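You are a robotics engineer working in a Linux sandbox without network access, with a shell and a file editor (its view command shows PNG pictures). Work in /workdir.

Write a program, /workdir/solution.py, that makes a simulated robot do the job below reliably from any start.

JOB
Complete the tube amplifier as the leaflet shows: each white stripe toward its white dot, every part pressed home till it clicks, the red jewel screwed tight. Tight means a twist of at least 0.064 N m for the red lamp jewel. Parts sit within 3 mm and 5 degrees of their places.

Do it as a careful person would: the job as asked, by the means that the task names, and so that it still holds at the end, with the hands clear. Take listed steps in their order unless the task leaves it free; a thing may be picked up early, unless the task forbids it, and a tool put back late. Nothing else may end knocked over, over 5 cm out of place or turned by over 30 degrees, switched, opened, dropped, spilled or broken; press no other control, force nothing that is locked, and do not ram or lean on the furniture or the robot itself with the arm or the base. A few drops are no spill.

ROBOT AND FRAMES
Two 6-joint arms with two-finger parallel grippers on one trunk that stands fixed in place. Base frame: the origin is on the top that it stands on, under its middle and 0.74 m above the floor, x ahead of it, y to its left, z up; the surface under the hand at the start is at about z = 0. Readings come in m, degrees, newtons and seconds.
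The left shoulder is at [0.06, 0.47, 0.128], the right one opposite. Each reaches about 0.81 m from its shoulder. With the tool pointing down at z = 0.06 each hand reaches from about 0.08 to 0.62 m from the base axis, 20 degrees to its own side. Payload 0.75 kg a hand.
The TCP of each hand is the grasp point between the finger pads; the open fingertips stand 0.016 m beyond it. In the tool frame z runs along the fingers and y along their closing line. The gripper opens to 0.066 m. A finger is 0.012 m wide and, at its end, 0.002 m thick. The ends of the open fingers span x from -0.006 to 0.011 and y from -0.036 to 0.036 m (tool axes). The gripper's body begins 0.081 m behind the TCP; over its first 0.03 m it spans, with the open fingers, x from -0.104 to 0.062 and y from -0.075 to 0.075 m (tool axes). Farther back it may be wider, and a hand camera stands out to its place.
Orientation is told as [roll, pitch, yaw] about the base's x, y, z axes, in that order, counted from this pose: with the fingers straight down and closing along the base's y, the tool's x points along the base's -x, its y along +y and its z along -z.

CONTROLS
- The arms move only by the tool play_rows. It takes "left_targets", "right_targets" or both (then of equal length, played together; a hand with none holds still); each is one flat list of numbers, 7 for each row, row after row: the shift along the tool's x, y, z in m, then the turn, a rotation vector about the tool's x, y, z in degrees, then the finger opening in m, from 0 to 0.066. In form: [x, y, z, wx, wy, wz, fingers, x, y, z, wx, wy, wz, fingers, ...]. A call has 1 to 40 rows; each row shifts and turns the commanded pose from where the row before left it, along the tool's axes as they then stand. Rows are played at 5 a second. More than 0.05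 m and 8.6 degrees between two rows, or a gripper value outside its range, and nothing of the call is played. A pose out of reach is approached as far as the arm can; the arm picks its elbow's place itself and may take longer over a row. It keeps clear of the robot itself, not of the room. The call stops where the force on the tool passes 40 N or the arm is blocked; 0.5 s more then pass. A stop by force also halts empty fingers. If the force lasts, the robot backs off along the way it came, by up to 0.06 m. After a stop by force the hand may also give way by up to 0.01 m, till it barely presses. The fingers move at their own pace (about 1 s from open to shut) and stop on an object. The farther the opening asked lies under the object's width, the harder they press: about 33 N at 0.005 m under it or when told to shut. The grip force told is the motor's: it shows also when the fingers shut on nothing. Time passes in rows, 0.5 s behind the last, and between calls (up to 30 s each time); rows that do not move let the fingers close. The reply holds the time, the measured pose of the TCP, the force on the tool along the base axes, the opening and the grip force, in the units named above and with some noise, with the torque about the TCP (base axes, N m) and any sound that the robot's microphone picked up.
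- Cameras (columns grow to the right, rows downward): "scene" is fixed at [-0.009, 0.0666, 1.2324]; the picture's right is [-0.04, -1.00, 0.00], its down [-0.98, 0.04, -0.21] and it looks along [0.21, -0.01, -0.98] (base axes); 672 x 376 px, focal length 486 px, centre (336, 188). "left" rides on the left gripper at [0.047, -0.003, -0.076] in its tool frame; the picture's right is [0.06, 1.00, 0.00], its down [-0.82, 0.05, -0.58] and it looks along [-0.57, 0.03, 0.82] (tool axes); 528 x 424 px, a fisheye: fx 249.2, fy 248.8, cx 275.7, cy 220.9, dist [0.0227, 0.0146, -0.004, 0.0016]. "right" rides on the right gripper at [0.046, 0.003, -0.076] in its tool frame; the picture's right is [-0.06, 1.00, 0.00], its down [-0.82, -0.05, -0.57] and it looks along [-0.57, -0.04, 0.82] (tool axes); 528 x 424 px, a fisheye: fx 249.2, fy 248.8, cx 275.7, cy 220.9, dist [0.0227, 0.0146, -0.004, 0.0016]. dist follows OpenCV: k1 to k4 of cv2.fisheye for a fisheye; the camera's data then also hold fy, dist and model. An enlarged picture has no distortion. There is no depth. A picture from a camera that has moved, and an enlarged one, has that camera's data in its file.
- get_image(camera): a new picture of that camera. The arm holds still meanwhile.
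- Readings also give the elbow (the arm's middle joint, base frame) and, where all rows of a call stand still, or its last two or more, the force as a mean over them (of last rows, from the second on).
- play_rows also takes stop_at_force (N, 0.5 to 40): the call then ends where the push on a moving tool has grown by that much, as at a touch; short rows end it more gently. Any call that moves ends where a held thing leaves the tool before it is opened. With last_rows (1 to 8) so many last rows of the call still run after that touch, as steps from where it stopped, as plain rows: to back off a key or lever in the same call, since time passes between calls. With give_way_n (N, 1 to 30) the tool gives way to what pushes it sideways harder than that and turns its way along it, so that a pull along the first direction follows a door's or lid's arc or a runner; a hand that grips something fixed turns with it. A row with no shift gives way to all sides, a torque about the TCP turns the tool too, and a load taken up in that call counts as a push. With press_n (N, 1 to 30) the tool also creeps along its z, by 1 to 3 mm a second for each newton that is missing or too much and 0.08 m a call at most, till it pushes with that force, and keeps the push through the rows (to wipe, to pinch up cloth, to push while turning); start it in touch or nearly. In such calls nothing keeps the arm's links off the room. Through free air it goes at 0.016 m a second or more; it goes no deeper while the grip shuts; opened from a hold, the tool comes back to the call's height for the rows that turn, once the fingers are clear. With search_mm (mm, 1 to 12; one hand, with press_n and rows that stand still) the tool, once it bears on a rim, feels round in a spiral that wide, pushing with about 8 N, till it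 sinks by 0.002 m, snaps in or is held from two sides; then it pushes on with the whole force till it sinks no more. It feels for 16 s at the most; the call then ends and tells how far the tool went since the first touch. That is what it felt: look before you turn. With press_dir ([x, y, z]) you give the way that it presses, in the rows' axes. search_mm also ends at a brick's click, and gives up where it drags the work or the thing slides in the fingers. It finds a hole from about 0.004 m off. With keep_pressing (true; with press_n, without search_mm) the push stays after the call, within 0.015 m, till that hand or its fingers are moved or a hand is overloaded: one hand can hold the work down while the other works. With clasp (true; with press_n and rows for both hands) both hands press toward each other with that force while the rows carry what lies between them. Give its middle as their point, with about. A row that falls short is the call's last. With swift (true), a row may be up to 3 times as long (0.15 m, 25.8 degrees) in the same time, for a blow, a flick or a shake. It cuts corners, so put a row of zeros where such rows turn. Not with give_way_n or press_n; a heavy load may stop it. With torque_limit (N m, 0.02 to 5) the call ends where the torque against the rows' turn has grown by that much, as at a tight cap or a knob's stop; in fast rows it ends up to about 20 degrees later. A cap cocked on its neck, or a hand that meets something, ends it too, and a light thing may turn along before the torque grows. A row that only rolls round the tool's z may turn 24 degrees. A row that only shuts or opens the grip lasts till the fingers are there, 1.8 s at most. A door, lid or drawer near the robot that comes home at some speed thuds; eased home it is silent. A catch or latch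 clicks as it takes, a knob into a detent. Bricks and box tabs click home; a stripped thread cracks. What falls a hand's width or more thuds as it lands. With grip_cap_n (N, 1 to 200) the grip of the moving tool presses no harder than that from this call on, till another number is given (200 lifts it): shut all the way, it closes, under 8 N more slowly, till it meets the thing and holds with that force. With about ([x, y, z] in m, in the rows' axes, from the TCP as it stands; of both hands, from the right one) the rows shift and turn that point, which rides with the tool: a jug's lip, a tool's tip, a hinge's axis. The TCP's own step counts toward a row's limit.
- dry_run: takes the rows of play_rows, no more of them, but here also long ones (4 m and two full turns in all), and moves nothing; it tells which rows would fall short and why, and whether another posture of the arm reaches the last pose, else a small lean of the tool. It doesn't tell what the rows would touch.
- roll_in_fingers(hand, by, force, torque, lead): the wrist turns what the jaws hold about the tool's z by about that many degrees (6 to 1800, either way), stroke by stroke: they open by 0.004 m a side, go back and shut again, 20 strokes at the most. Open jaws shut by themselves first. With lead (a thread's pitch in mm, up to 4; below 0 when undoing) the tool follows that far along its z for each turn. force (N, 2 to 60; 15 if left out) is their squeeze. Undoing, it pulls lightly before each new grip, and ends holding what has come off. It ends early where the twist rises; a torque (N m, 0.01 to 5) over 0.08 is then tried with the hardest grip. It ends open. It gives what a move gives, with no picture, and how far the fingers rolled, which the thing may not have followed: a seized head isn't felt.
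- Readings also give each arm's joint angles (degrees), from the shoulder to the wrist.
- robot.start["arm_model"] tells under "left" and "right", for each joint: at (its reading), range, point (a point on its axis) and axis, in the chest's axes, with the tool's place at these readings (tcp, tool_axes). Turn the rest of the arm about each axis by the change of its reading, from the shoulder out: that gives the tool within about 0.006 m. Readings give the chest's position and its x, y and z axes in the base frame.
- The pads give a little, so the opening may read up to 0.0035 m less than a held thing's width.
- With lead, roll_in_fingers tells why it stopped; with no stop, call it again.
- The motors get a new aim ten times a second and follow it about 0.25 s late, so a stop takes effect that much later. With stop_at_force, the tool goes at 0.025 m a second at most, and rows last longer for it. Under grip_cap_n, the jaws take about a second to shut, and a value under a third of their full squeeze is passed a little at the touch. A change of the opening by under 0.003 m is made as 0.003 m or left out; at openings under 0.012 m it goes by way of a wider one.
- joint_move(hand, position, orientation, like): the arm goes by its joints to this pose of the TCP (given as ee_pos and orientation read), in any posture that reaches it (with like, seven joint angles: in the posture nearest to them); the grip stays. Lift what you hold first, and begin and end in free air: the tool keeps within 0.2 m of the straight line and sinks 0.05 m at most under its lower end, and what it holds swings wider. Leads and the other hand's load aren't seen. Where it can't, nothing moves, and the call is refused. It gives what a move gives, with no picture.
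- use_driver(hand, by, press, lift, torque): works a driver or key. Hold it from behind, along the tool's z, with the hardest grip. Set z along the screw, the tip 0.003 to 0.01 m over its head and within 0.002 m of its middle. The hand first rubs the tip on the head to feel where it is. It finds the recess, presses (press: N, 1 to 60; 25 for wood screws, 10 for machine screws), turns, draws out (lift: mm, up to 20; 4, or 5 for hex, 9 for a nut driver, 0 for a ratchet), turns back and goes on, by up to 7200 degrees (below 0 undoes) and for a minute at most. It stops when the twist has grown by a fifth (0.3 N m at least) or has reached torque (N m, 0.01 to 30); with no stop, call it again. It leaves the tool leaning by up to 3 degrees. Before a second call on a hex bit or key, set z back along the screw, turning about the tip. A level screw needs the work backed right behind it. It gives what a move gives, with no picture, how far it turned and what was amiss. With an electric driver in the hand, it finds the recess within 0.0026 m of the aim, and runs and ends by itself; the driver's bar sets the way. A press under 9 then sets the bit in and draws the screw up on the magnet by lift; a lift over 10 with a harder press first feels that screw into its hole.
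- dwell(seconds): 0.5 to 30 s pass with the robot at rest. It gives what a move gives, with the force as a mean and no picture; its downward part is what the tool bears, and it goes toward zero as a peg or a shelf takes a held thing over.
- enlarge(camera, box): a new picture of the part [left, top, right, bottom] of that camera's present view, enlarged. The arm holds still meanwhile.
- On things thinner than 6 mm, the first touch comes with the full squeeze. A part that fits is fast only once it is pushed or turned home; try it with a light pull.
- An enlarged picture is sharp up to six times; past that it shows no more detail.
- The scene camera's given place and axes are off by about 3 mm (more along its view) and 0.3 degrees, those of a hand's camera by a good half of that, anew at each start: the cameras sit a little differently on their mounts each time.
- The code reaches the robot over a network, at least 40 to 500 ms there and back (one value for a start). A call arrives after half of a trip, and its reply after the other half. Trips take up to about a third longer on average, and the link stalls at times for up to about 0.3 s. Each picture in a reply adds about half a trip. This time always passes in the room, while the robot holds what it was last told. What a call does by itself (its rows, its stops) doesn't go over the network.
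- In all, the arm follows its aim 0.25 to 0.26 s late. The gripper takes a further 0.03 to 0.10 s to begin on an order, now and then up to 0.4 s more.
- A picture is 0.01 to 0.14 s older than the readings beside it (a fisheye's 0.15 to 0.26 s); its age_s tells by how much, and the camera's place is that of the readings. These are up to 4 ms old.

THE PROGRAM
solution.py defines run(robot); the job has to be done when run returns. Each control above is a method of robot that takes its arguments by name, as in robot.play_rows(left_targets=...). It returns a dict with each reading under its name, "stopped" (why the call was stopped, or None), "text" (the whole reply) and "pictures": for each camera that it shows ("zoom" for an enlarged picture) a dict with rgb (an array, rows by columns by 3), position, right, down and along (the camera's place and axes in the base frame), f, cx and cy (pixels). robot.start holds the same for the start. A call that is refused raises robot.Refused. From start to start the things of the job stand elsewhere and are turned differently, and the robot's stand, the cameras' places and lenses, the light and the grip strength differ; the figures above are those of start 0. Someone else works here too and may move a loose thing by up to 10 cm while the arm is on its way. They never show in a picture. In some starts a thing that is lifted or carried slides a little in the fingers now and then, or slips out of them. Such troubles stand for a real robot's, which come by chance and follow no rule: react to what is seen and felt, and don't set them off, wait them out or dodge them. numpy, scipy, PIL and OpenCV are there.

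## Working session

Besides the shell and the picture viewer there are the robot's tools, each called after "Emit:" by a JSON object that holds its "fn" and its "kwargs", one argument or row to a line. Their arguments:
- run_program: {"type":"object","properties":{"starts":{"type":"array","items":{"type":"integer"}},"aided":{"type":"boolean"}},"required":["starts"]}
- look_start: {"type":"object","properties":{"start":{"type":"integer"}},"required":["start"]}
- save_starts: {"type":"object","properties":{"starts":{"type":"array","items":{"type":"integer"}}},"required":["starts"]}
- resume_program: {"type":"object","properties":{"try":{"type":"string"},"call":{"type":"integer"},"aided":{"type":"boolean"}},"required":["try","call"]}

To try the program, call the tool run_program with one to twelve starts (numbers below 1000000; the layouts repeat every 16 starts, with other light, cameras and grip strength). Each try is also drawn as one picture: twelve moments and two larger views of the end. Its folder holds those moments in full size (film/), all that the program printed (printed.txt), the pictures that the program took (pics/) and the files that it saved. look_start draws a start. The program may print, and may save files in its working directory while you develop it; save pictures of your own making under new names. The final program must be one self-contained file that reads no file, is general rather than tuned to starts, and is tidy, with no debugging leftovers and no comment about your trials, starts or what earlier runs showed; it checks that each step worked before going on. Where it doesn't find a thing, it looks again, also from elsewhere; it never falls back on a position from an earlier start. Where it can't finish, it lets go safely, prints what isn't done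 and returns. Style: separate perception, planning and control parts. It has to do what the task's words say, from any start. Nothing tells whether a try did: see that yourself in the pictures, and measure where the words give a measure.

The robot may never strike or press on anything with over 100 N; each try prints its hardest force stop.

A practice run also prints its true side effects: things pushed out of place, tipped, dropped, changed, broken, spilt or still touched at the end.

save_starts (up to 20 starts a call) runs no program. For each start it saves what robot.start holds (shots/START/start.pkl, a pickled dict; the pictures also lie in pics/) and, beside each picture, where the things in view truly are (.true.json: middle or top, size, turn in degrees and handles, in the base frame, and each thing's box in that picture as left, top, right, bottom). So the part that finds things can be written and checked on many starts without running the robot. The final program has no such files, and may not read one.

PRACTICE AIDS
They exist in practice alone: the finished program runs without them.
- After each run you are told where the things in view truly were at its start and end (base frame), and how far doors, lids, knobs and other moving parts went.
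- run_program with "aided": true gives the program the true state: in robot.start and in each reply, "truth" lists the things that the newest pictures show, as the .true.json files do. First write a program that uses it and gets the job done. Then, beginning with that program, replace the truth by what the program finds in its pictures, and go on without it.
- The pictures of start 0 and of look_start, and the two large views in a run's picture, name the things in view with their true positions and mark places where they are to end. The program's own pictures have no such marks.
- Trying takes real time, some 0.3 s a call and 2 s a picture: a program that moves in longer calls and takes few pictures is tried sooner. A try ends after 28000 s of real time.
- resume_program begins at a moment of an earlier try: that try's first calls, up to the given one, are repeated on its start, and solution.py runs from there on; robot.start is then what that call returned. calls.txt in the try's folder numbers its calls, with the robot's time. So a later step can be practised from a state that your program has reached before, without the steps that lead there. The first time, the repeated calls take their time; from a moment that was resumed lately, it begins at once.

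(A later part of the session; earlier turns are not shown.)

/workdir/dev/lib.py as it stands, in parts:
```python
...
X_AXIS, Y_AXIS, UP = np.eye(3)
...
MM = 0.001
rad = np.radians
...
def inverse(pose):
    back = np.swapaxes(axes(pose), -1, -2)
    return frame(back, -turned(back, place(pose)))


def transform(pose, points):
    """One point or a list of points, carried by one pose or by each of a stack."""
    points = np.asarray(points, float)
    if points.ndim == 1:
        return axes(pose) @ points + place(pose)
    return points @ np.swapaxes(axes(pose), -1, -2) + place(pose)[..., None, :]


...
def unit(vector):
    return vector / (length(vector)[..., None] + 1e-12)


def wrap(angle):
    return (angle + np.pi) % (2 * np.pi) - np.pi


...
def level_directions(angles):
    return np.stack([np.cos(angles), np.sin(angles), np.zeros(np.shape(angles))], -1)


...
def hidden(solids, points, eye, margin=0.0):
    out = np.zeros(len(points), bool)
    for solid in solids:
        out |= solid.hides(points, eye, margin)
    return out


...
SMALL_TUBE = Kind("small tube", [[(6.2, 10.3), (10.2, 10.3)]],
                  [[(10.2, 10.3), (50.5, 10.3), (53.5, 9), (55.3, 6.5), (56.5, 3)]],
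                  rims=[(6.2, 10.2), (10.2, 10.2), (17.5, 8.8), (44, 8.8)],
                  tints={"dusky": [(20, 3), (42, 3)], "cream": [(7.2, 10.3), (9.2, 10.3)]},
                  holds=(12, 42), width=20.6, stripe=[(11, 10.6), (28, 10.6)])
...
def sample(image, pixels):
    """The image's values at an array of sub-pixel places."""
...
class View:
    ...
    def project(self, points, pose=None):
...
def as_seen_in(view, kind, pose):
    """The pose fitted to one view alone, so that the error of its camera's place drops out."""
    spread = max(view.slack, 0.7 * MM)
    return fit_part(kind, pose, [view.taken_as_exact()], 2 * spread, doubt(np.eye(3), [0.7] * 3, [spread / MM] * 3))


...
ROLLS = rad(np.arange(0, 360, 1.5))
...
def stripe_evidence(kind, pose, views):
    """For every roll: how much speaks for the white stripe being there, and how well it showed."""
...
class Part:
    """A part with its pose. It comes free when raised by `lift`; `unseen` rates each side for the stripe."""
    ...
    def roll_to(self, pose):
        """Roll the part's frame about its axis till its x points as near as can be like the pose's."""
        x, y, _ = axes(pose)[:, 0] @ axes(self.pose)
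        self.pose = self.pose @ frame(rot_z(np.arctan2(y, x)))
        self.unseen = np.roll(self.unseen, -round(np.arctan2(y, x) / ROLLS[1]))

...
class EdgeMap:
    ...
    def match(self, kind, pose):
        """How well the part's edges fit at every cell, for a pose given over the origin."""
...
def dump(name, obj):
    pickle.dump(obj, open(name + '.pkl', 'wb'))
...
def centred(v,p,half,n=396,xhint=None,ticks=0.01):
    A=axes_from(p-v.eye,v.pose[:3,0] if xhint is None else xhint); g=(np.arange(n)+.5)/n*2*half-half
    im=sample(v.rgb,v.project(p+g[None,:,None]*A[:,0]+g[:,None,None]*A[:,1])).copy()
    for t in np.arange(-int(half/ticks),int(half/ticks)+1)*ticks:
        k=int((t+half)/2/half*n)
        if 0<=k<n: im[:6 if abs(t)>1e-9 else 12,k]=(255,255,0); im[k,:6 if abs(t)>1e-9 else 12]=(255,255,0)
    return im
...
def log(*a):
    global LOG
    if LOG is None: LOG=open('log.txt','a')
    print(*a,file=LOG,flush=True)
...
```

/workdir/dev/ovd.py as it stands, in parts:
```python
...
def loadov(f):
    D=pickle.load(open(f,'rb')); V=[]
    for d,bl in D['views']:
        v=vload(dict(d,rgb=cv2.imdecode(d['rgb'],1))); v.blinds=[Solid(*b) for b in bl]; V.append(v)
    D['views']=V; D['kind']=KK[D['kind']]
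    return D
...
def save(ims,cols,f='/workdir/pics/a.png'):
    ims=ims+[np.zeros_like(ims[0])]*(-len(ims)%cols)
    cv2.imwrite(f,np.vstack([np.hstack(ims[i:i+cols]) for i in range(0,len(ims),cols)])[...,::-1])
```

```bash
cd /workdir; cat src/s5_parts.py; cat dev/lg.sh dev/ovd.py
```

```text
# ======================================================================================
# Perception: the pose of one part
# ======================================================================================

def spread_along(line, spacing):
    """Evenly spaced points on a line of (height, radius) pairs, with its direction there."""
    points, directions = [], []
    for a, b in zip(line, line[1:]):
        count = max(1, round(length(b - a) / spacing))
        points.append(a + (b - a) * (np.arange(count)[:, None] + 0.5) / count)
        directions.append(np.tile(unit(b - a), (count, 1)))
    return np.concatenate(points), np.concatenate(directions)


@cache
def edge_samples(kind, spacing):
    outline = [np.concatenate(x) for x in zip(*(spread_along(o, spacing) for o in kind.outlines))]
    rims = [circle(UP * z, r, round(2 * np.pi * r / spacing / 1.3)) for z, r in kind.rims]
    points, normals = (np.concatenate(x) for x in zip(*rims))
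    return *outline, points, np.cross(UP, normals)


@cache
def dome_samples(kind, spacing):
    """Points on the folds of a part's dome, their directions, and the normals below and above them."""
    dome, found = kind.outlines[-1], []
    slopes = np.r_[unit(np.diff(dome, axis=0)), [[0, -1]]]
    for (z, r), below, above in zip(dome[1:], slopes, slopes[1:]):
        points, out = circle(UP * z, r, round(2 * np.pi * r / spacing))
        found.append([points, np.cross(UP, out), *(out * dz - UP * dr for dz, dr in (below, above))])
    return [np.concatenate(x) for x in zip(*found)]


def part_edges(kind, pose, eye, spacing=2 * MM):
    """Points on the part's edges that show from the eye, with the edges' directions."""
    outline, slope, rim_points, rim_directions = edge_samples(kind, spacing)
    eye = transform(inverse(pose), eye)
    (z, r), (dz, dr) = outline.T, slope.T
    cosine = (r + dr / dz * (eye[2] - z)) / (np.hypot(eye[0], eye[1]) + 1e-9)
    grazed = np.abs(cosine) < 0.97
    z, r, dz, dr, swing = z[grazed], r[grazed], dz[grazed], dr[grazed], np.arccos(cosine[grazed])
    points, directions = [rim_points], [rim_directions]
    if kind.domed:
        folds, along, below, above = dome_samples(kind, spacing)
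        on_skyline = dot(below, eye - folds) * dot(above, eye - folds) < 0
        in_front = dot(np.cross(rim_directions, UP), unit(eye - rim_points)) > -0.25
        points, directions = [rim_points[in_front], folds[on_skyline]], [rim_directions[in_front], along[on_skyline]]
    for side in (1, -1):
        out = level_directions(np.arctan2(eye[1], eye[0]) + side * swing)
        points.append(out * r[:, None] + UP * z[:, None])
        directions.append(unit(np.cross(out * dz[:, None] - UP * dr[:, None], points[-1] - eye)))
    points, directions = np.concatenate(points), np.concatenate(directions)
    shown = ~hidden(kind.opaque, points, eye, -0.05 * MM)
    shown &= np.abs(dot(directions, unit(points - eye))) < 0.9
    return transform(pose, points[shown]), directions[shown] @ axes(pose).T


def edge_profiles(kind, pose, views, offsets, drift=np.zeros(3)):
    """For the part's edge points in all views: their place, their normal, the picture's edge strength at
    offsets along that normal, the size of a pixel there, and the view's slack, which `drift` takes up."""
    found = []
    for view in views:
        points, directions = part_edges(kind, shifted(pose, view.slack * drift), view.eye)
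        pixels = view.project(points)
        shown = view.shows(pixels) & ~hidden(view.blinds, points, view.eye, 0.5 * MM)
        points, directions, pixels = points[shown], directions[shown], pixels[shown]
        normals = unit(np.cross(directions, points - view.eye))
        across = (view.project(points + 1e-4 * normals) - pixels) * 1e4
        along = view.project(points + 1e-4 * directions) - pixels
        if len(points):
            strength = view.edge_strength(pixels[:, None] + across[:, None] * offsets[:, None], along[:, None])
            found.append((points, normals, strength, 1 / length(across), np.full((len(points), 1), view.slack)))
    return [np.concatenate(x) for x in zip(*found)] if found else None


def doubt(rotation, turns, shifts):
    """A covariance from spreads in degrees and millimetres about and along the rotation's axes."""
    root = np.kron(np.eye(2), rotation) * np.r_[rad(turns), np.multiply(shifts, MM)]
    return root @ root.T


ANY_POSE = doubt(np.eye(3), [17] * 3, [10] * 3)


def fit_part(kind, pose, views, reach=4 * MM, doubts=ANY_POSE):
    """Move a part's pose till its edges lie on those of the pictures. The roll is kept.

    `doubts` is the covariance of the given pose: turn about the part's middle, then shift.
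    """
    hold, moved = block_diag(np.linalg.inv(doubts), np.eye(3)), np.zeros(9)
    for width in np.geomspace(reach / 2, 0.25 * MM, 5):
        offsets = np.linspace(-2.5, 2.5, 41) * max(width, 0.5 * MM)
        profiles = edge_profiles(kind, pose, views, offsets, moved[6:])
        if profiles is None:
            break
        points, normals, strength, pixel, slack = profiles
        middle, axis = transform(pose, kind.middle), pointing(pose)
        slopes = np.c_[np.cross(points - middle, normals), normals, normals * slack]
        slopes[:, :3] -= np.outer(slopes[:, :3] @ axis, axis)
        strength, step = np.maximum(strength, 0) ** 2, np.zeros(9)
        spread = np.hypot(width, pixel)
        for _ in range(6):
            near = np.exp(-0.5 * ((offsets - (slopes @ step)[:, None]) / spread[:, None]) ** 2)
            votes = strength * near
            total = votes.sum(1)
            weight = total / (total + 0.02 * near.sum(1) + 1e-9) / (4 * spread) ** 2
            gaps = votes @ offsets / (total + 1e-9)
            step = np.linalg.solve(slopes.T @ (slopes * weight[:, None]) + hold,
                                   slopes.T @ (weight * gaps) - hold @ moved)
        step[:3] -= axis * (step[:3] @ axis)
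        pose, moved = nudged(pose, step[:6], middle), moved + step
    return pose


def as_seen_in(view, kind, pose):
    """The pose fitted to one view alone, so that the error of its camera's place drops out."""
    spread = max(view.slack, 0.7 * MM)
    return fit_part(kind, pose, [view.taken_as_exact()], 2 * spread, doubt(np.eye(3), [0.7] * 3, [spread / MM] * 3))


def edge_score(kind, pose, views):
    """The share of the part's edges that the pictures bear out."""
    offsets = np.linspace(-0.6, 0.6, 9) * MM
    profiles = [edge_profiles(kind, as_seen_in(view, kind, pose) if view.slack else pose, [view], offsets)
                for view in views]
    matches = np.concatenate([[0.0] * 25] + [found[2].max(1) for found in profiles if found])
    return matches.mean()


# For each tint, the ranges of red over green, of blue over green and of its brightness against the ground.
TINTS = {"blue": [(0.1, 1.05), (1.2, 9), (0.1, 9)], "red": [(2.7, 99), (0.1, 9), (0.1, 9)],
         "black": [(0.85, 1.7), (0.45, 1.15), (0.01, 0.55)], "brown": [(1.5, 2.6), (0.1, 0.9), (0.3, 0.8)],
         "cream": [(0.9, 1.25), (0.75, 1.1), (1.0, 9)], "dusky": [(0.9, 1.27), (0.77, 1.1), (0.3, 0.88)],
         "grey": [(0.9, 1.25), (0.75, 1.1), (0.6, 1.8)]}


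def surface_colour(kind, pose, stretch, view):
    """The median colour of a stretch of the part's surface, or None if it hardly shows."""
    eye = transform(inverse(pose), view.eye)
    z, r = spread_along(stretch, 2 * MM)[0].T
    out = level_directions(np.arctan2(eye[1], eye[0]) + np.linspace(-0.6, 0.6, 7))
    points = (out[:, None] * (r[:, None] + 0.1 * MM) + UP * (z[:, None] + 0.1 * MM)).reshape(-1, 3)
    points = transform(pose, points[~hidden(kind.opaque, points, eye, -0.1 * MM)])
    pixels = view.project(points[~hidden(view.blinds, points, view.eye)])
    pixels = pixels[view.shows(pixels)]
    return np.median(sample(view.rgb, pixels), 0) + 1 if len(pixels) > 3 else None


def tint_score(kind, pose, views, rough=False):
    """How well the colours at this pose suit the kind, from 0.3 to 1. For a rough pose, only the
    kind's first tint counts."""
    around, misfit = circle(transform(pose, kind.middle), kind.height / 2 + 0.015, 32)[0], 0.0
    grounds = [np.median(sample(view.rgb, view.project(around)).mean(1)) + 1 for view in views]
    for tint, stretch in list(kind.tints.items())[:1 if rough else None]:
        colours = [surface_colour(kind, pose, stretch, view) for view in views]
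        shades = [[c[0] / c[1], c[2] / c[1], c.mean() / ground] for c, ground in zip(colours, grounds) if c is not None]
        shade = np.median(shades, 0) if shades else None
        misfit += np.sum(np.log(shade / np.clip(shade, *np.transpose(TINTS[tint]))) ** 2) if shades else 0.025
    return 0.3 + 0.7 * np.exp(-misfit / 0.2 ** 2)


def end_for_end(kind, pose):
    return pose @ frame(rot_x(np.pi), UP * kind.height)


def slid_into_place(kind, pose, views, reach):
    """The pose slid along the part's axis to where the edges across it match best."""
    offsets = np.arange(-reach, reach + 1e-6, 0.4 * MM)
    profiles = edge_profiles(kind, pose, views, offsets)
    if profiles is None:
        return pose
    normals, strength = profiles[1:3]
    columns = np.round((np.outer(normals @ pointing(pose), offsets) + reach) / (0.4 * MM)).astype(int)
    votes = np.take_along_axis(np.maximum(strength, 0), np.minimum(columns, len(offsets) - 1), 1).sum(0)
    return shifted(pose, pointing(pose) * offsets[np.argmax(np.convolve(votes, np.ones(3), "same"))])


def shape_score(kind, pose, views):
    """How well the pictures bear out a part's shape at this pose. A knob's pointer tells its top."""
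    score = edge_score(kind, pose, views)
    if kind is KNOB:
        evidence, seen = stripe_evidence(kind, pose, views)
        score *= 1 + 0.4 * (min(evidence.max(), 0.6) - 0.3) * min(seen.max(), 1)
    return score


def fit_score(kind, pose, views):
    """How well shape and colours suit a part that rests on the table at this pose."""
    return shape_score(kind, pose, views) * tint_score(kind, pose, views)


def surprise(kind, pose, expected, doubts):
    """The squared distance of a pose from the expected one, counted in spreads. Ends are not told apart."""
    axis = pointing(pose) * np.sign(pointing(pose) @ pointing(expected))
    step = np.r_[np.cross(pointing(expected), axis), transform(pose, kind.middle) - transform(expected, kind.middle)]
    return step @ np.linalg.solve(doubts, step)


def best_fit(kind, poses, views, reach, doubts=ANY_POSE, score=fit_score):
    """The best of the fits from several guesses, as (score, pose). The first guess is the likeliest."""
    fits = [fit_part(kind, pose, views, reach, doubts) for pose in poses]
    slid = [slid_into_place(kind, pose, views, 2 * reach) for pose in fits]
    fits += [fit_part(kind, b, views, 2 * MM, doubts) for a, b in zip(fits, slid) if pose_gap(a, b)[0] > 1 * MM]
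    return max(((score(kind, pose, views), pose) for pose in fits),
               key=lambda fit: fit[0] - 0.1 * np.log1p(surprise(kind, fit[1], poses[0], doubts) / 8))


ROLLS = rad(np.arange(0, 360, 1.5))


def line_contrast(kind, pose, line, view):
    """For every roll: how much a narrow line on the part outshines its sides, and how well it shows."""
    (z, r), (dz, dr) = (x.T for x in spread_along(line, length(line[1] - line[0]) / 7))
    out = level_directions(ROLLS[:, None, None] + np.array([-2.4, -0.8, 0, 0.8, 2.4]) * MM / r[:, None])
    points = transform(pose, (out * r[:, None, None] + UP * z[:, None, None]).reshape(-1, 3)).reshape(out.shape)
    pixels, middles = view.project(points), points[:, :, 2]
    tone = np.log(sample(view.rgb, pixels).mean(-1) + 20)
    contrast = tone[..., 1:4].mean(-1) - 0.7 * tone[..., ::4].max(-1) - 0.3 * tone[..., ::4].min(-1)
    normals = (out[:, :, 2] * dz[:, None] - UP * dr[:, None]) @ axes(pose).T
    weights = np.clip(dot(normals, unit(view.eye - middles)) - 0.15, 0, 0.5) * view.shows(pixels[:, :, 2])
    weights *= ~hidden(view.blinds, middles.reshape(-1, 3), view.eye).reshape(weights.shape)
    return (contrast * weights).sum(1) / (weights.sum(1) + 0.05), 2 * weights.mean(1)


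def stripe_evidence(kind, pose, views):
    """For every roll: how much speaks for the white stripe being there, and how well it showed."""
    total, seen = np.zeros(len(ROLLS)), np.zeros(len(ROLLS))
    for view in views:
        contrast, weight = line_contrast(kind, pose, kind.stripe, view)
        if kind is SMALL_TUBE:
            # A glint on the glass runs on beyond the stripe's end.
            glint = line_contrast(kind, pose, kind.stripe + [19 * MM, 0], view)[0]
            contrast -= np.maximum(glint, 0)
        total, seen = total + contrast * weight, seen + weight
    return total / (seen + 0.15), seen


def find_stripe(kind, pose, view):
    """The stripe's roll from the pose's x axis, how clearly it showed, and how well each roll showed."""
    evidence, seen = stripe_evidence(kind, as_seen_in(view, kind, pose), [view])
    best = np.argmax(evidence)
    near = np.arange(best - 6, best + 7)
    peak = np.maximum(evidence[near % len(ROLLS)] - 0.4 * evidence[best], 1e-9)
    return peak @ near / peak.sum() * ROLLS[1], evidence[best], seen


#!/bin/bash
# lg.sh run from to [pattern-excluded]  : non-call log lines between call numbers
awk -v a=$2 -v b=$3 '{ if (match($0,/[#@][0-9]+/)) n=substr($0,RSTART+1,RLENGTH-1)+0; if (n>=a && n<=b) print }' runs/$1/log.txt | grep -vE "${4:-^    #}" | sed 's/ cpu [0-9.]*$//; s/black power tube/PT/; s/blue capacitor/CAP/; s/brown rectifier/RECT/; s/pointer knob/KNOB/; s/tube shield/SH/; s/small tube/ST/' | cut -c1-${5:-190}
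from data import *
def loadov(f):
    D=pickle.load(open(f,'rb')); V=[]
    for d,bl in D['views']:
        v=vload(dict(d,rgb=cv2.imdecode(d['rgb'],1))); v.blinds=[Solid(*b) for b in bl]; V.append(v)
    D['views']=V; D['kind']=KK[D['kind']]
    return D
def strength_overlay(v,k,pose,n=450,text=''):
    c=transform(pose,k.middle); half=max(k.height*0.62,2*k.radius*0.9)
    A=axes_from(c-v.eye,v.pose[:3,0]); im=centred(v,c,half,n)
    im=(255*(im/255.)**0.6).astype(np.uint8)
    pr=edge_profiles(k,pose,[v],np.linspace(-0.6,0.6,9)*MM)
    if pr is not None:
        l=(pr[0]-v.eye)@A; uv=(l[:,:2]/l[:,2:]*length(c-v.eye)+half)/2/half*n-.5
        for u,s in zip(uv,pr[2].max(1)):
            col=(0,255,0) if s>.5 else (255,255,0) if s>.2 else (255,0,0)
            cv2.circle(im,(int(u[0]*16),int(u[1]*16)),12,col,-1,cv2.LINE_AA,4)
    cv2.putText(im,text,(8,n-6),0,0.5,(0,255,255),1,cv2.LINE_AA)
    return im
def save(ims,cols,f='/workdir/pics/a.png'):
    ims=ims+[np.zeros_like(ims[0])]*(-len(ims)%cols)
    cv2.imwrite(f,np.vstack([np.hstack(ims[i:i+cols]) for i in range(0,len(ims),cols)])[...,::-1])
```

```bash
cd /workdir; dev/lg.sh 024_start119 770 960 '^    #' 230; echo; dev/lg.sh 024_start124 790 935 '^    #' 230
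```

```text
  measure_at_rest@772 PT r=0.723 score [0.7  0.65] moved [-0.6 -0.2 0.3] turn [0.4 0.3 0.4] at [-3.1 -55.3 56.7] axis [-0.0 -0.1] roll 0.3 known 1 stripes ['-104:0.00', '0:1.23']
FILL@772 t1216 6 RECT attempt 1
TAKE@772 t1216 
  confirm@777 RECT r=True score [0.73] moved [0.9 -0.7 -0.8] turn [1.6 0.8 0.1] at [-137.9 411.5 16.9] axis [-24.8 51.7] roll -57.6 known 0 stripes ['-24:0.00']
CLOSE_ON@777 t1227 left tilt 60 at [-161.7 461.2 24.2] q[ -66.   -4.  145.   23.   65. -147.]
LIFT@781 t1233 
REGRASP_FOR@784 t1237 
HAND_OVER@784 t1237 cost 6.7
  measure_held@792 RECT r=ok score [0.68 0.7 ] moved [-0.7 1.0 -0.7] turn [-0.1 0.2 0.1] grip [1.2 0.6 6.9] axis [49.7 -0.1] known 0 stripes ['45:0.00', '-166:0.01']
CLOSE_ON@792 t1260 right tilt 8 at [-187.1 -180.5 153.5] q[ 64.   5. 105.  32.  58. -17.]
  measure_held@802 RECT r=ok score [0.69 0.75] moved [-0.7 -1.0 0.2] turn [-0.1 -0.0 0.0] grip [9.9 0.5 34.6] axis [-8.2 0.1] known 0 stripes ['-176:0.01', '52:0.01']
LINE_UP@802 t1273 
  measure_held@811 RECT r=ok score [0.65 0.65] moved [-0.1 -0.3 -0.2] turn [0.1 -0.1 0.0] grip [10.3 0.4 35.0] axis [-8.1 0.1] known 0 stripes ['80:0.01', '-87:0.04']
  measure_held@817 RECT r=ok score [0.66 0.64] moved [-0.3 -1.0 -1.0] turn [-0.0 0.2 -0.0] grip [10.3 -0.2 35.2] axis [-8.3 0.1] known 0 stripes ['-28:0.00', '52:0.09']
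  measure_held@822 RECT r=ok score [0.65 0.65] moved [0.2 -0.1 0.7] turn [0.0 -0.2 -0.0] grip [10.3 0.0 34.5] axis [-8.1 -0.0] known 0 stripes ['-8:0.01', '-89:0.05']
  measure_held@828 RECT r=ok score [0.65 0.65] moved [-0.2 0.4 -0.3] turn [-0.0 -0.1 0.0] grip [10.3 0.5 34.8] axis [-8.2 0.0] known 0 stripes ['88:0.02', '-87:0.05']
  measure_held@832 RECT r=ok score [0.67 0.65] moved [0.1 -0.1 -0.1] turn [0.0 -0.1 0.0] grip [10.4 0.5 34.9] axis [-8.1 0.1] known 0 stripes ['88:0.01', '-87:0.06']
  measure_held@834 RECT r=ok score [0.69 0.64] moved [0.1 0.0 -0.0] turn [-0.0 0.0 0.0] grip [10.3 0.4 34.9] axis [-8.2 0.1] known 0 stripes ['112:0.00', '-87:0.06']
  measure_held@836 RECT r=ok score [0.68 0.63] moved [0.2 0.0 -0.1] turn [0.0 -0.0 0.0] grip [10.2 0.3 35.1] axis [-8.1 0.1] known 0 stripes ['52:0.00', '-87:0.06']
  measure_held@838 RECT r=ok score [0.7  0.65] moved [0.1 -0.0 0.0] turn [0.0 0.0 0.0] grip [10.2 0.2 35.0] axis [-8.1 0.1] known 0 stripes ['90:0.00', '-87:0.06']
!! line_up@838 Failed: the stripe of the RECT was not found
FILL@838 t1319 6 RECT attempt 2
REGRASP_FOR@838 t1319 
LINE_UP@838 t1319 
  measure_held@842 RECT r=ok score [0.68 0.67] moved [-0.3 0.0 0.2] turn [0.0 -0.0 0.0] grip [10.3 0.6 34.7] axis [-8.1 0.1] known 0 stripes ['79:0.01', '-83:0.06']
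  measure_held@844 RECT r=ok score [0.67 0.67] moved [0.2 0.1 -0.1] turn [0.0 0.0 0.0] grip [10.2 0.4 34.8] axis [-8.1 0.1] known 0 stripes ['94:0.01', '-84:0.05']
  measure_held@846 RECT r=ok score [0.69 0.68] moved [0.1 0.0 -0.1] turn [-0.0 0.0 0.0] grip [10.1 0.4 34.9] axis [-8.1 0.1] known 0 stripes ['87:0.01', '-83:0.05']
  measure_held@848 RECT r=ok score [0.69 0.67] moved [0.1 -0.0 -0.0] turn [-0.0 -0.1 0.0] grip [10.1 0.3 35.0] axis [-8.1 0.1] known 0 stripes ['84:0.00', '-83:0.05']
  measure_held@850 RECT r=ok score [0.69 0.67] moved [0.1 0.0 -0.0] turn [0.0 0.0 0.0] grip [10.0 0.2 35.0] axis [-8.1 0.1] known 0 stripes ['74:0.01', '-83:0.05']
  measure_held@852 RECT r=ok score [0.67 0.66] moved [0.0 -0.1 -0.0] turn [0.0 0.0 0.0] grip [10.1 0.1 35.0] axis [-8.1 0.1] known 0 stripes ['103:0.00', '-84:0.05']
  measure_held@854 RECT r=ok score [0.67 0.66] moved [0.1 0.2 -0.0] turn [0.0 0.0 0.0] grip [9.9 0.1 35.1] axis [-8.1 0.1] known 0 stripes ['27:0.00', '-83:0.05']
  measure_held@856 RECT r=ok score [0.67 0.66] moved [0.1 0.0 -0.0] turn [-0.0 -0.0 0.0] grip [9.8 0.1 35.1] axis [-8.1 0.1] known 0 stripes ['87:0.00', '-83:0.05']
!! line_up@856 Failed: the stripe of the RECT was not found
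FILL@856 t1328 6 RECT attempt 3
FOLLOW_CHASSIS@856 t1328 
  SLIDE [0.1 0.1 0.0] [0.0 0.0 0.0]
  SLIDE [0.1 0.1 0.0] [0.0 0.0 0.0]
REGRASP_FOR@866 t1358 
LINE_UP@866 t1358 
  measure_held@874 RECT r=ok score [0.71 0.69] moved [-0.3 -0.3 0.9] turn [0.0 -0.2 -0.0] grip [10.1 0.6 35.2] axis [-8.3 0.2] known 0 stripes ['135:0.00', '-83:0.07']
  measure_held@878 RECT r=ok score [0.71 0.67] moved [0.7 0.0 0.2] turn [-0.0 -0.2 -0.0] grip [10.1 0.5 34.7] axis [-8.3 0.2] known 0 stripes ['102:0.00', '-84:0.06']
  measure_held@883 RECT r=ok score [0.71 0.68] moved [-0.2 0.3 0.3] turn [-0.1 -0.1 -0.0] grip [9.6 0.6 34.6] axis [-8.3 0.2] known 0 stripes ['124:0.01', '-84:0.06']
  measure_held@888 RECT r=ok score [0.72 0.67] moved [1.5 0.4 -0.3] turn [0.2 -0.1 -0.0] grip [10.1 0.4 34.9] axis [-8.3 0.2] known 0 stripes ['138:0.00', '-83:0.05']
  measure_held@892 RECT r=ok score [0.72 0.68] moved [-0.5 -0.2 0.3] turn [-0.1 -0.1 -0.0] grip [10.1 0.4 34.9] axis [-8.4 0.2] known 0 stripes ['116:0.00', '-85:0.06']
  measure_held@894 RECT r=ok score [0.71 0.66] moved [-0.5 0.4 -1.1] turn [-0.1 -0.1 0.0] grip [9.6 0.6 36.0] axis [-8.5 0.2] known 0 stripes ['145:0.01', '-84:0.05']
  measure_held@899 RECT r=ok score [0.7  0.68] moved [-0.0 0.2 1.0] turn [0.2 0.1 -0.0] grip [10.1 0.4 34.9] axis [-8.3 0.2] known 0 stripes ['141:0.01', '-84:0.06']
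  measure_held@904 RECT r=ok score [0.71 0.67] moved [-0.5 0.0 0.5] turn [-0.0 0.0 -0.0] grip [9.9 0.7 34.7] axis [-8.4 0.2] known 0 stripes ['146:0.00', '53:0.12']
!! line_up@904 Failed: the stripe of the RECT was not found
FILL@904 t1406 6 RECT attempt 4
REGRASP_FOR@904 t1406 
LINE_UP@904 t1406 
  measure_held@910 RECT r=ok score [0.69 0.72] moved [0.0 0.0 0.0] turn [0.1 0.0 -0.0] grip [9.7 0.6 35.2] axis [-8.3 0.1] known 0 stripes ['109:0.01', '62:0.12']
  measure_held@915 RECT r=ok score [0.69 0.78] moved [-0.2 -0.2 -1.1] turn [-0.1 -0.0 0.0] grip [9.7 0.7 35.8] axis [-8.3 0.2] known 0 stripes ['142:0.01', '64:0.09']
  measure_held@920 RECT r=ok score [0.71 0.76] moved [0.9 -0.1 1.2] turn [0.0 -0.0 -0.0] grip [10.2 0.2 34.7] axis [-8.3 0.2] known 0 stripes ['141:0.00', '63:0.11']
  measure_held@925 RECT r=ok score [0.69 0.77] moved [-0.7 0.1 -0.1] turn [-0.1 -0.0 0.0] grip [9.8 0.6 35.0] axis [-8.4 0.1] known 0 stripes ['106:0.00', '63:0.09']
  measure_held@927 RECT r=ok score [0.68 0.78] moved [-0.4 0.4 0.2] turn [0.1 0.0 -0.0] grip [9.2 0.6 34.9] axis [-8.3 0.2] known 0 stripes ['147:0.01', '63:0.10']
  measure_held@929 RECT r=ok score [0.71 0.79] moved [-0.5 -0.2 -0.6] turn [-0.0 0.0 0.0] grip [9.1 1.1 35.5] axis [-8.3 0.2] known 0 stripes ['143:0.00', '64:0.09']
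  measure_held@931 RECT r=ok score [0.7  0.79] moved [-0.1 0.1 -0.2] turn [-0.1 -0.0 0.0] grip [9.0 1.1 35.8] axis [-8.4 0.1] known 0 stripes ['147:0.00', '63:0.10']
  measure_held@933 RECT r=ok score [0.7  0.79] moved [-0.2 -0.1 0.3] turn [0.0 0.0 0.0] grip [8.9 1.4 35.4] axis [-8.4 0.2] known 0 stripes ['139:0.01', '63:0.10']
!! line_up@933 Failed: the stripe of the RECT was not found
FILL@933 t1430 6 RECT attempt 5
PUT_DOWN@933 t1430 
TAKE@938 t1461 
  confirm@941 RECT r=False score [0.27] moved [0.0 0.0 0.0] turn [0.0 0.0 0.0] at [-247.3 45.4 5.3] axis [8.8 -47.0] roll 166.9 known 0 stripes ['78:0.00']
!! take@941 Lost: the RECT is not where it was seen
FILL@941 t1464 6 RECT attempt 6
SURVEY@941 t1464 (array([[-0.345 , -0.1385],
       [-0.099 ,  0.1415]]),)

  measure_held@792 ST r=ok score [0.54 0.53] moved [-0.3 0.1 -0.1] turn [0.0 -0.0 0.0] grip [2.1 0.2 14.7] axis [-0.2 -0.2] known 0 stripes ['-125:0.05', '1:0.26']
  measure_held@798 ST r=ok score [0.58 0.52] moved [0.1 -0.6 -0.0] turn [0.0 -0.1 0.0] grip [1.9 0.0 14.9] axis [-0.3 -0.2] known 0 stripes ['-32:0.01', '87:0.10']
  measure_held@804 ST r=ok score [0.54 0.62] moved [0.1 0.1 -0.6] turn [0.0 -0.5 0.0] grip [2.4 0.3 15.6] axis [0.0 -0.3] known 0 stripes ['-2:0.02', '6:0.08']
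  measure_held@806 ST r=ok score [0.51 0.62] moved [-0.0 0.1 0.1] turn [-0.0 0.0 -0.0] grip [2.4 0.4 15.5] axis [-0.0 -0.2] known 0 stripes ['-2:0.02', '7:0.09']
  measure_held@812 ST r=ok score [0.54 0.49] moved [-0.2 -1.4 0.0] turn [0.2 0.1 -0.0] grip [2.0 -0.3 15.1] axis [-0.2 -0.2] known 0 stripes ['-36:0.01', '82:0.16']
  measure_held@817 ST r=ok score [0.56 0.58] moved [-0.6 0.4 -0.3] turn [-0.0 0.1 0.0] grip [2.1 0.2 15.4] axis [-0.3 -0.3] known 0 stripes ['69:0.01', '-14:0.08']
  measure_held@823 ST r=ok score [0.55 0.5 ] moved [-0.1 -1.2 1.2] turn [-0.4 0.6 80.8] grip [2.1 0.0 15.2] axis [-0.2 -0.1] known 1 stripes ['-116:0.01', '-0:0.18']
!! line_up@823 Failed: the stripe of the ST was not found
FILL@823 t1218 7 ST 1 attempt 2
REGRASP_FOR@823 t1218 
LINE_UP@823 t1218 
  measure_held@831 ST r=ok score [0.59 0.59] moved [0.4 -0.2 0.9] turn [-0.1 0.2 10.9] grip [2.1 -0.1 15.0] axis [-0.0 -0.1] known 1 stripes ['-128:0.04', '-0:0.34']
FEEL_IN@831 t1229 tilt 0.1 q[  54.    3.  106.    0.   69. -113.]
  POISE tries 5 [0.1 -0.0 -0.6]
  SINK from [0.1 -0.0 10.2] to [0.4 -0.2 0.5] tcp [0.1 0.1 0.5] calls 2 [-0.7, -1.1, 6.4] {}
PRESS@843 t1243 
  LEAN 4.0 [-0.1 0.5 0.4] [-0.3 -0.2 -0.1] [-0.5, 0.0, 7.0] [-0.08, -0.03, -0.03] {}
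  LEAN 4.0 [-0.2 0.4 0.3] [-0.2 -0.2 0.0] [0.4, -2.0, 10.0] [0.04, 0.04, -0.04] {}
  LEAN 4.0 [-0.2 0.4 0.2] [-0.1 -0.2 0.0] [-1.0, 0.1, 15.3] [0.03, -0.02, 0.04] {}
  LEAN 4.0 [-0.1 0.1 -0.5] [-0.3 -0.1 0.0] [0.5, -2.9, 16.7] [0.04, 0.15, 0.0] {'snap': 1}
CHECK@849 t1250 
  measure_at_rest@852 ST r=0.711 score [0.66 0.65] moved [0.1 -0.4 0.2] turn [0.3 0.1 -0.9] at [-69.0 148.6 58.4] axis [-0.0 -0.0] roll -0.9 known 1 stripes ['-176:0.00', '-0:0.37']
FILL@852 t1252 8 ST 2 attempt 1
TAKE@852 t1252 
  confirm@856 ST r=True score [0.62] moved [0.0 -0.3 -0.0] turn [-0.0 -0.0 0.2] at [-108.0 -423.7 10.0] axis [0.9 -57.3] roll 0.9 known 0 stripes ['-42:0.03']
CLOSE_ON@856 t1263 right tilt 105 at [-107.9 -437.7 18.9] q[ 35. -10. 148. -20.  50. -43.]
LIFT@860 t1269 
REGRASP_FOR@863 t1273 
HAND_OVER@863 t1273 cost 3.5
  measure_held@871 ST r=ok score [0.6 0.6] moved [0.8 0.4 0.7] turn [0.3 -0.1 -0.1] grip [12.5 0.1 9.9] axis [55.4 -0.1] known 0 stripes ['38:0.11', '64:0.01']
CLOSE_ON@871 t1288 left tilt 0 at [-195.1 -3.8 149.1] q[  58.    9.  115.   74.   55. -145.]
  measure_held@882 ST r=ok score [0.57 0.58] moved [0.7 0.4 0.1] turn [-0.1 0.0 0.1] grip [4.1 0.1 15.7] axis [0.1 -0.1] known 0 stripes ['128:0.05', '15:0.18']
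LINE_UP@882 t1302 
  measure_held@890 ST r=ok score [0.56 0.57] moved [-0.4 -0.4 0.4] turn [0.3 0.1 0.0] grip [3.8 -0.2 15.2] axis [-0.1 -0.0] known 0 stripes ['-89:0.01', '83:0.17']
  measure_held@894 ST r=ok score [0.59 0.64] moved [-0.3 0.6 -0.9] turn [-0.3 -0.0 104.2] grip [4.2 0.0 15.5] axis [-0.0 -0.2] known 1 stripes ['-109:0.02', '0:0.33']
  measure_held@900 ST r=ok score [0.5  0.56] moved [-0.2 0.0 0.2] turn [0.2 0.1 -0.0] grip [4.1 -0.1 15.4] axis [-0.2 -0.1] known 0 stripes ['-93:0.00', '80:0.23']
  measure_held@904 ST r=ok score [0.52 0.61] moved [-0.1 0.4 -0.7] turn [-0.6 0.1 103.1] grip [4.2 0.2 15.7] axis [0.0 -0.2] known 1 stripes ['-110:0.02', '0:0.39']
  measure_held@909 ST r=ok score [0.5  0.53] moved [0.4 -0.8 1.4] turn [-0.1 -0.6 76.0] grip [3.9 0.3 15.4] axis [-0.1 -0.2] known 1 stripes ['-163:0.01', '0:0.33']
  measure_held@913 ST r=ok score [0.61 0.57] moved [0.0 0.1 -1.2] turn [0.2 0.6 102.7] grip [4.1 0.1 15.2] axis [0.1 -0.1] known 1 stripes ['132:0.00', '-0:0.36']
  measure_held@917 ST r=ok score [0.55 0.6 ] moved [-0.2 -0.0 -0.6] turn [-0.2 -0.0 -0.0] grip [4.4 0.3 15.5] axis [-0.1 0.1] known 0 stripes ['54:0.01', '105:0.10']
  measure_held@921 ST r=ok score [0.54 0.62] moved [-0.0 -0.2 -0.7] turn [0.4 0.2 103.4] grip [4.2 -0.0 15.8] axis [0.0 -0.2] known 1 stripes ['-115:0.02', '0:0.38']
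!! line_up@921 Failed: the stripe of the ST was not found
FILL@921 t1371 8 ST 2 attempt 2
REGRASP_FOR@921 t1371 
LINE_UP@921 t1371 
  measure_held@927 ST r=ok score [0.5  0.52] moved [-0.0 -0.1 -0.2] turn [0.4 0.1 0.0] grip [4.1 0.4 15.5] axis [-0.3 -0.1] known 0 stripes ['-88:0.01', '72:0.25']
  measure_held@931 ST r=ok score [0.54 0.63] moved [-0.6 -0.3 -1.5] turn [0.0 -0.0 -0.0] grip [4.3 -0.1 15.5] axis [-0.2 -0.1] known 0 stripes ['-8:0.02', '107:0.24']
```

```bash
cd /workdir/dev; cat > t33.py <<'EOF'
from ovd import *
ims=[]
for r,ns in (('024_start119',(792,802,811,817,828,904,915)),('024_start124',(792,798,804,823,831,890,894,900,904,909,913,917))):
    for n in ns:
        D=loadov(f'/workdir/runs/{r}/ov/{n:04d}.pkl'); v=D['views'][1]; k=D['kind']
        pose=as_seen_in(v,k,D['after']); c=transform(pose,k.middle)
        im=centred(v,c,k.height*0.6,300,xhint=np.cross(c-v.eye,UP)); 
        e=v.eye-c; cv2.putText(im,'%d az%.0f el%.0f'%(n,np.degrees(wrap(np.arctan2(e[1],e[0])-np.pi)),np.degrees(np.arcsin(unit(e)[2]))),(8,290),0,.5,(0,255,255))
        ims.append(im)
save(ims,5)
EOF
python3 t33.py
```

```text
(no output)
```

View /workdir/pics/a.png

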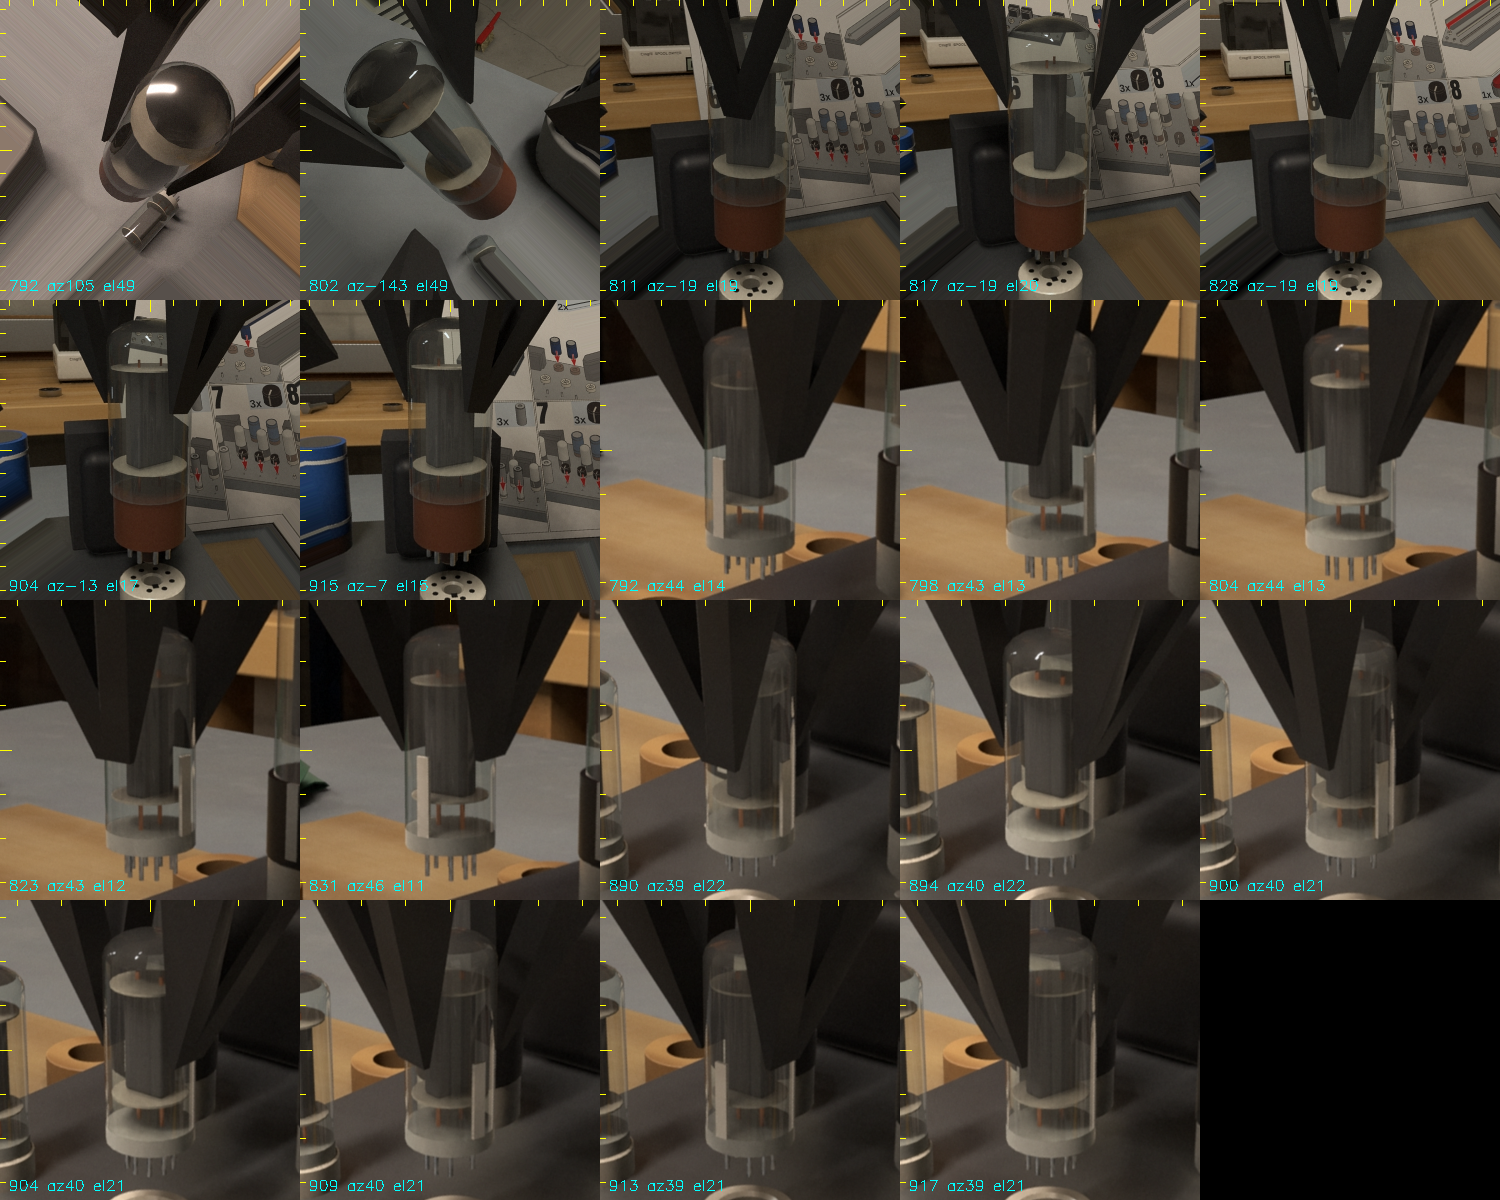

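```bash
cd /workdir/dev; cat > t34.py <<'EOF'
from ovd import *
import re
S=[]
for lg in sorted(glob.glob('/workdir/runs/0[12]*/log.txt')):
    run=lg[:-8]
    if int(run.split('/')[-1][:3])<17: continue
    seq=[]
    for l in open(lg):
        if l.startswith('CLOSE_ON'): seq=[]
        m=re.match(r'  (measure_held|measure_at_rest)@(\d+) (small tube|black power tube|brown rectifier) r=(\S+)',l)
        if m and m[1]=='measure_held' and m[4]=='ok': seq.append(int(m[2]))
        if m and m[1]=='measure_at_rest' and seq:
            roll=float(re.search(r'roll (\S+)',l)[1])
            f=lambda n:f'{run}/ov/{n:04d}.pkl'
            try: L=loadov(f(seq[-1]))
            except Exception as e: seq=[]; continue
            if abs(roll)<5:
                gx=(inverse(L['tool'])@L['after'])
                for n in seq:
                    D=loadov(f(n)); p=Part(D['kind'],D['after']); p.roll_to(D['tool']@gx)
                    for i,v in enumerate(D['views']): S.append((f(n),i,D['kind'].name,as_seen_in(v,p.kind,p.pose)))
                D=loadov(f(int(m[2])))
                for i,v in enumerate(D['views']): S.append((f(int(m[2])),i,D['kind'].name,as_seen_in(v,D['kind'],D['after'])))
            seq=[]
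pickle.dump(S,open('/workdir/data/stripes.pkl','wb'))
print(Counter((s[2],s[1]) for s in S))
EOF
python3 t34.py
```

```text
Counter({('small tube', 0): 180, ('small tube', 1): 180, ('black power tube', 0): 104, ('black power tube', 1): 104, ('brown rectifier', 0): 37, ('brown rectifier', 1): 37})
```

```bash
cd /workdir/dev; cat > t35.py <<'EOF'
from ovd import *
S=pickle.load(open('/workdir/data/stripes.pkl','rb'))
U=[]
az=rad(np.arange(-90,90.1,1.5)); zs=np.arange(52,4,-0.5)*MM
for f,i,k,pose in S:
    if k!='small tube': continue
    v=loadov(f)['views'][i]; e=transform(inverse(pose),v.eye); a0=np.arctan2(e[1],e[0])
    P=transform(pose,(level_directions(a0+az)[None]*0.0106+UP*zs[:,None,None]).reshape(-1,3))
    im=sample(v.rgb,v.project(P).reshape(len(zs),len(az),2)).copy()
    hid=hidden(v.blinds,P,v.eye).reshape(im.shape[:2])
    ev,seen=stripe_evidence(SMALL_TUBE,pose,[v]); b=np.argmax(ev)
    U.append(dict(im=im,hid=hid,a0=a0,el=np.arcsin(unit(e-[0,0,.02])[2]),i=i,ev=ev[b],roll=wrap(ROLLS[b]),f=f,seen0=seen[0]))
pickle.dump(U,open('/workdir/data/unrolled.pkl','wb'))
def tile(u):
    im=(255*(u['im']/255.)**0.7).astype(np.uint8); im[u['hid']]=im[u['hid']]//2+np.uint8([0,0,60])
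    im=np.pad(im,((0,14),(1,1),(0,0)))
    x=int(np.degrees(wrap(-u['a0']))/1.5+61)
    if 0<=x<123: im[92:97,x]=(0,255,0)
    x=int(np.degrees(wrap(u['roll']-u['a0']))/1.5+61)
    if 0<=x<123: im[0:6,x]=(255,0,0)
    cv2.putText(im,'%.2f el%.0f'%(u['ev'],np.degrees(u['el'])),(2,107),0,.4,(255,255,0)); return im
save([tile(u) for u in U if u['i']==1][:156],13)
EOF
python3 t35.py
```

```text
(no output)
```

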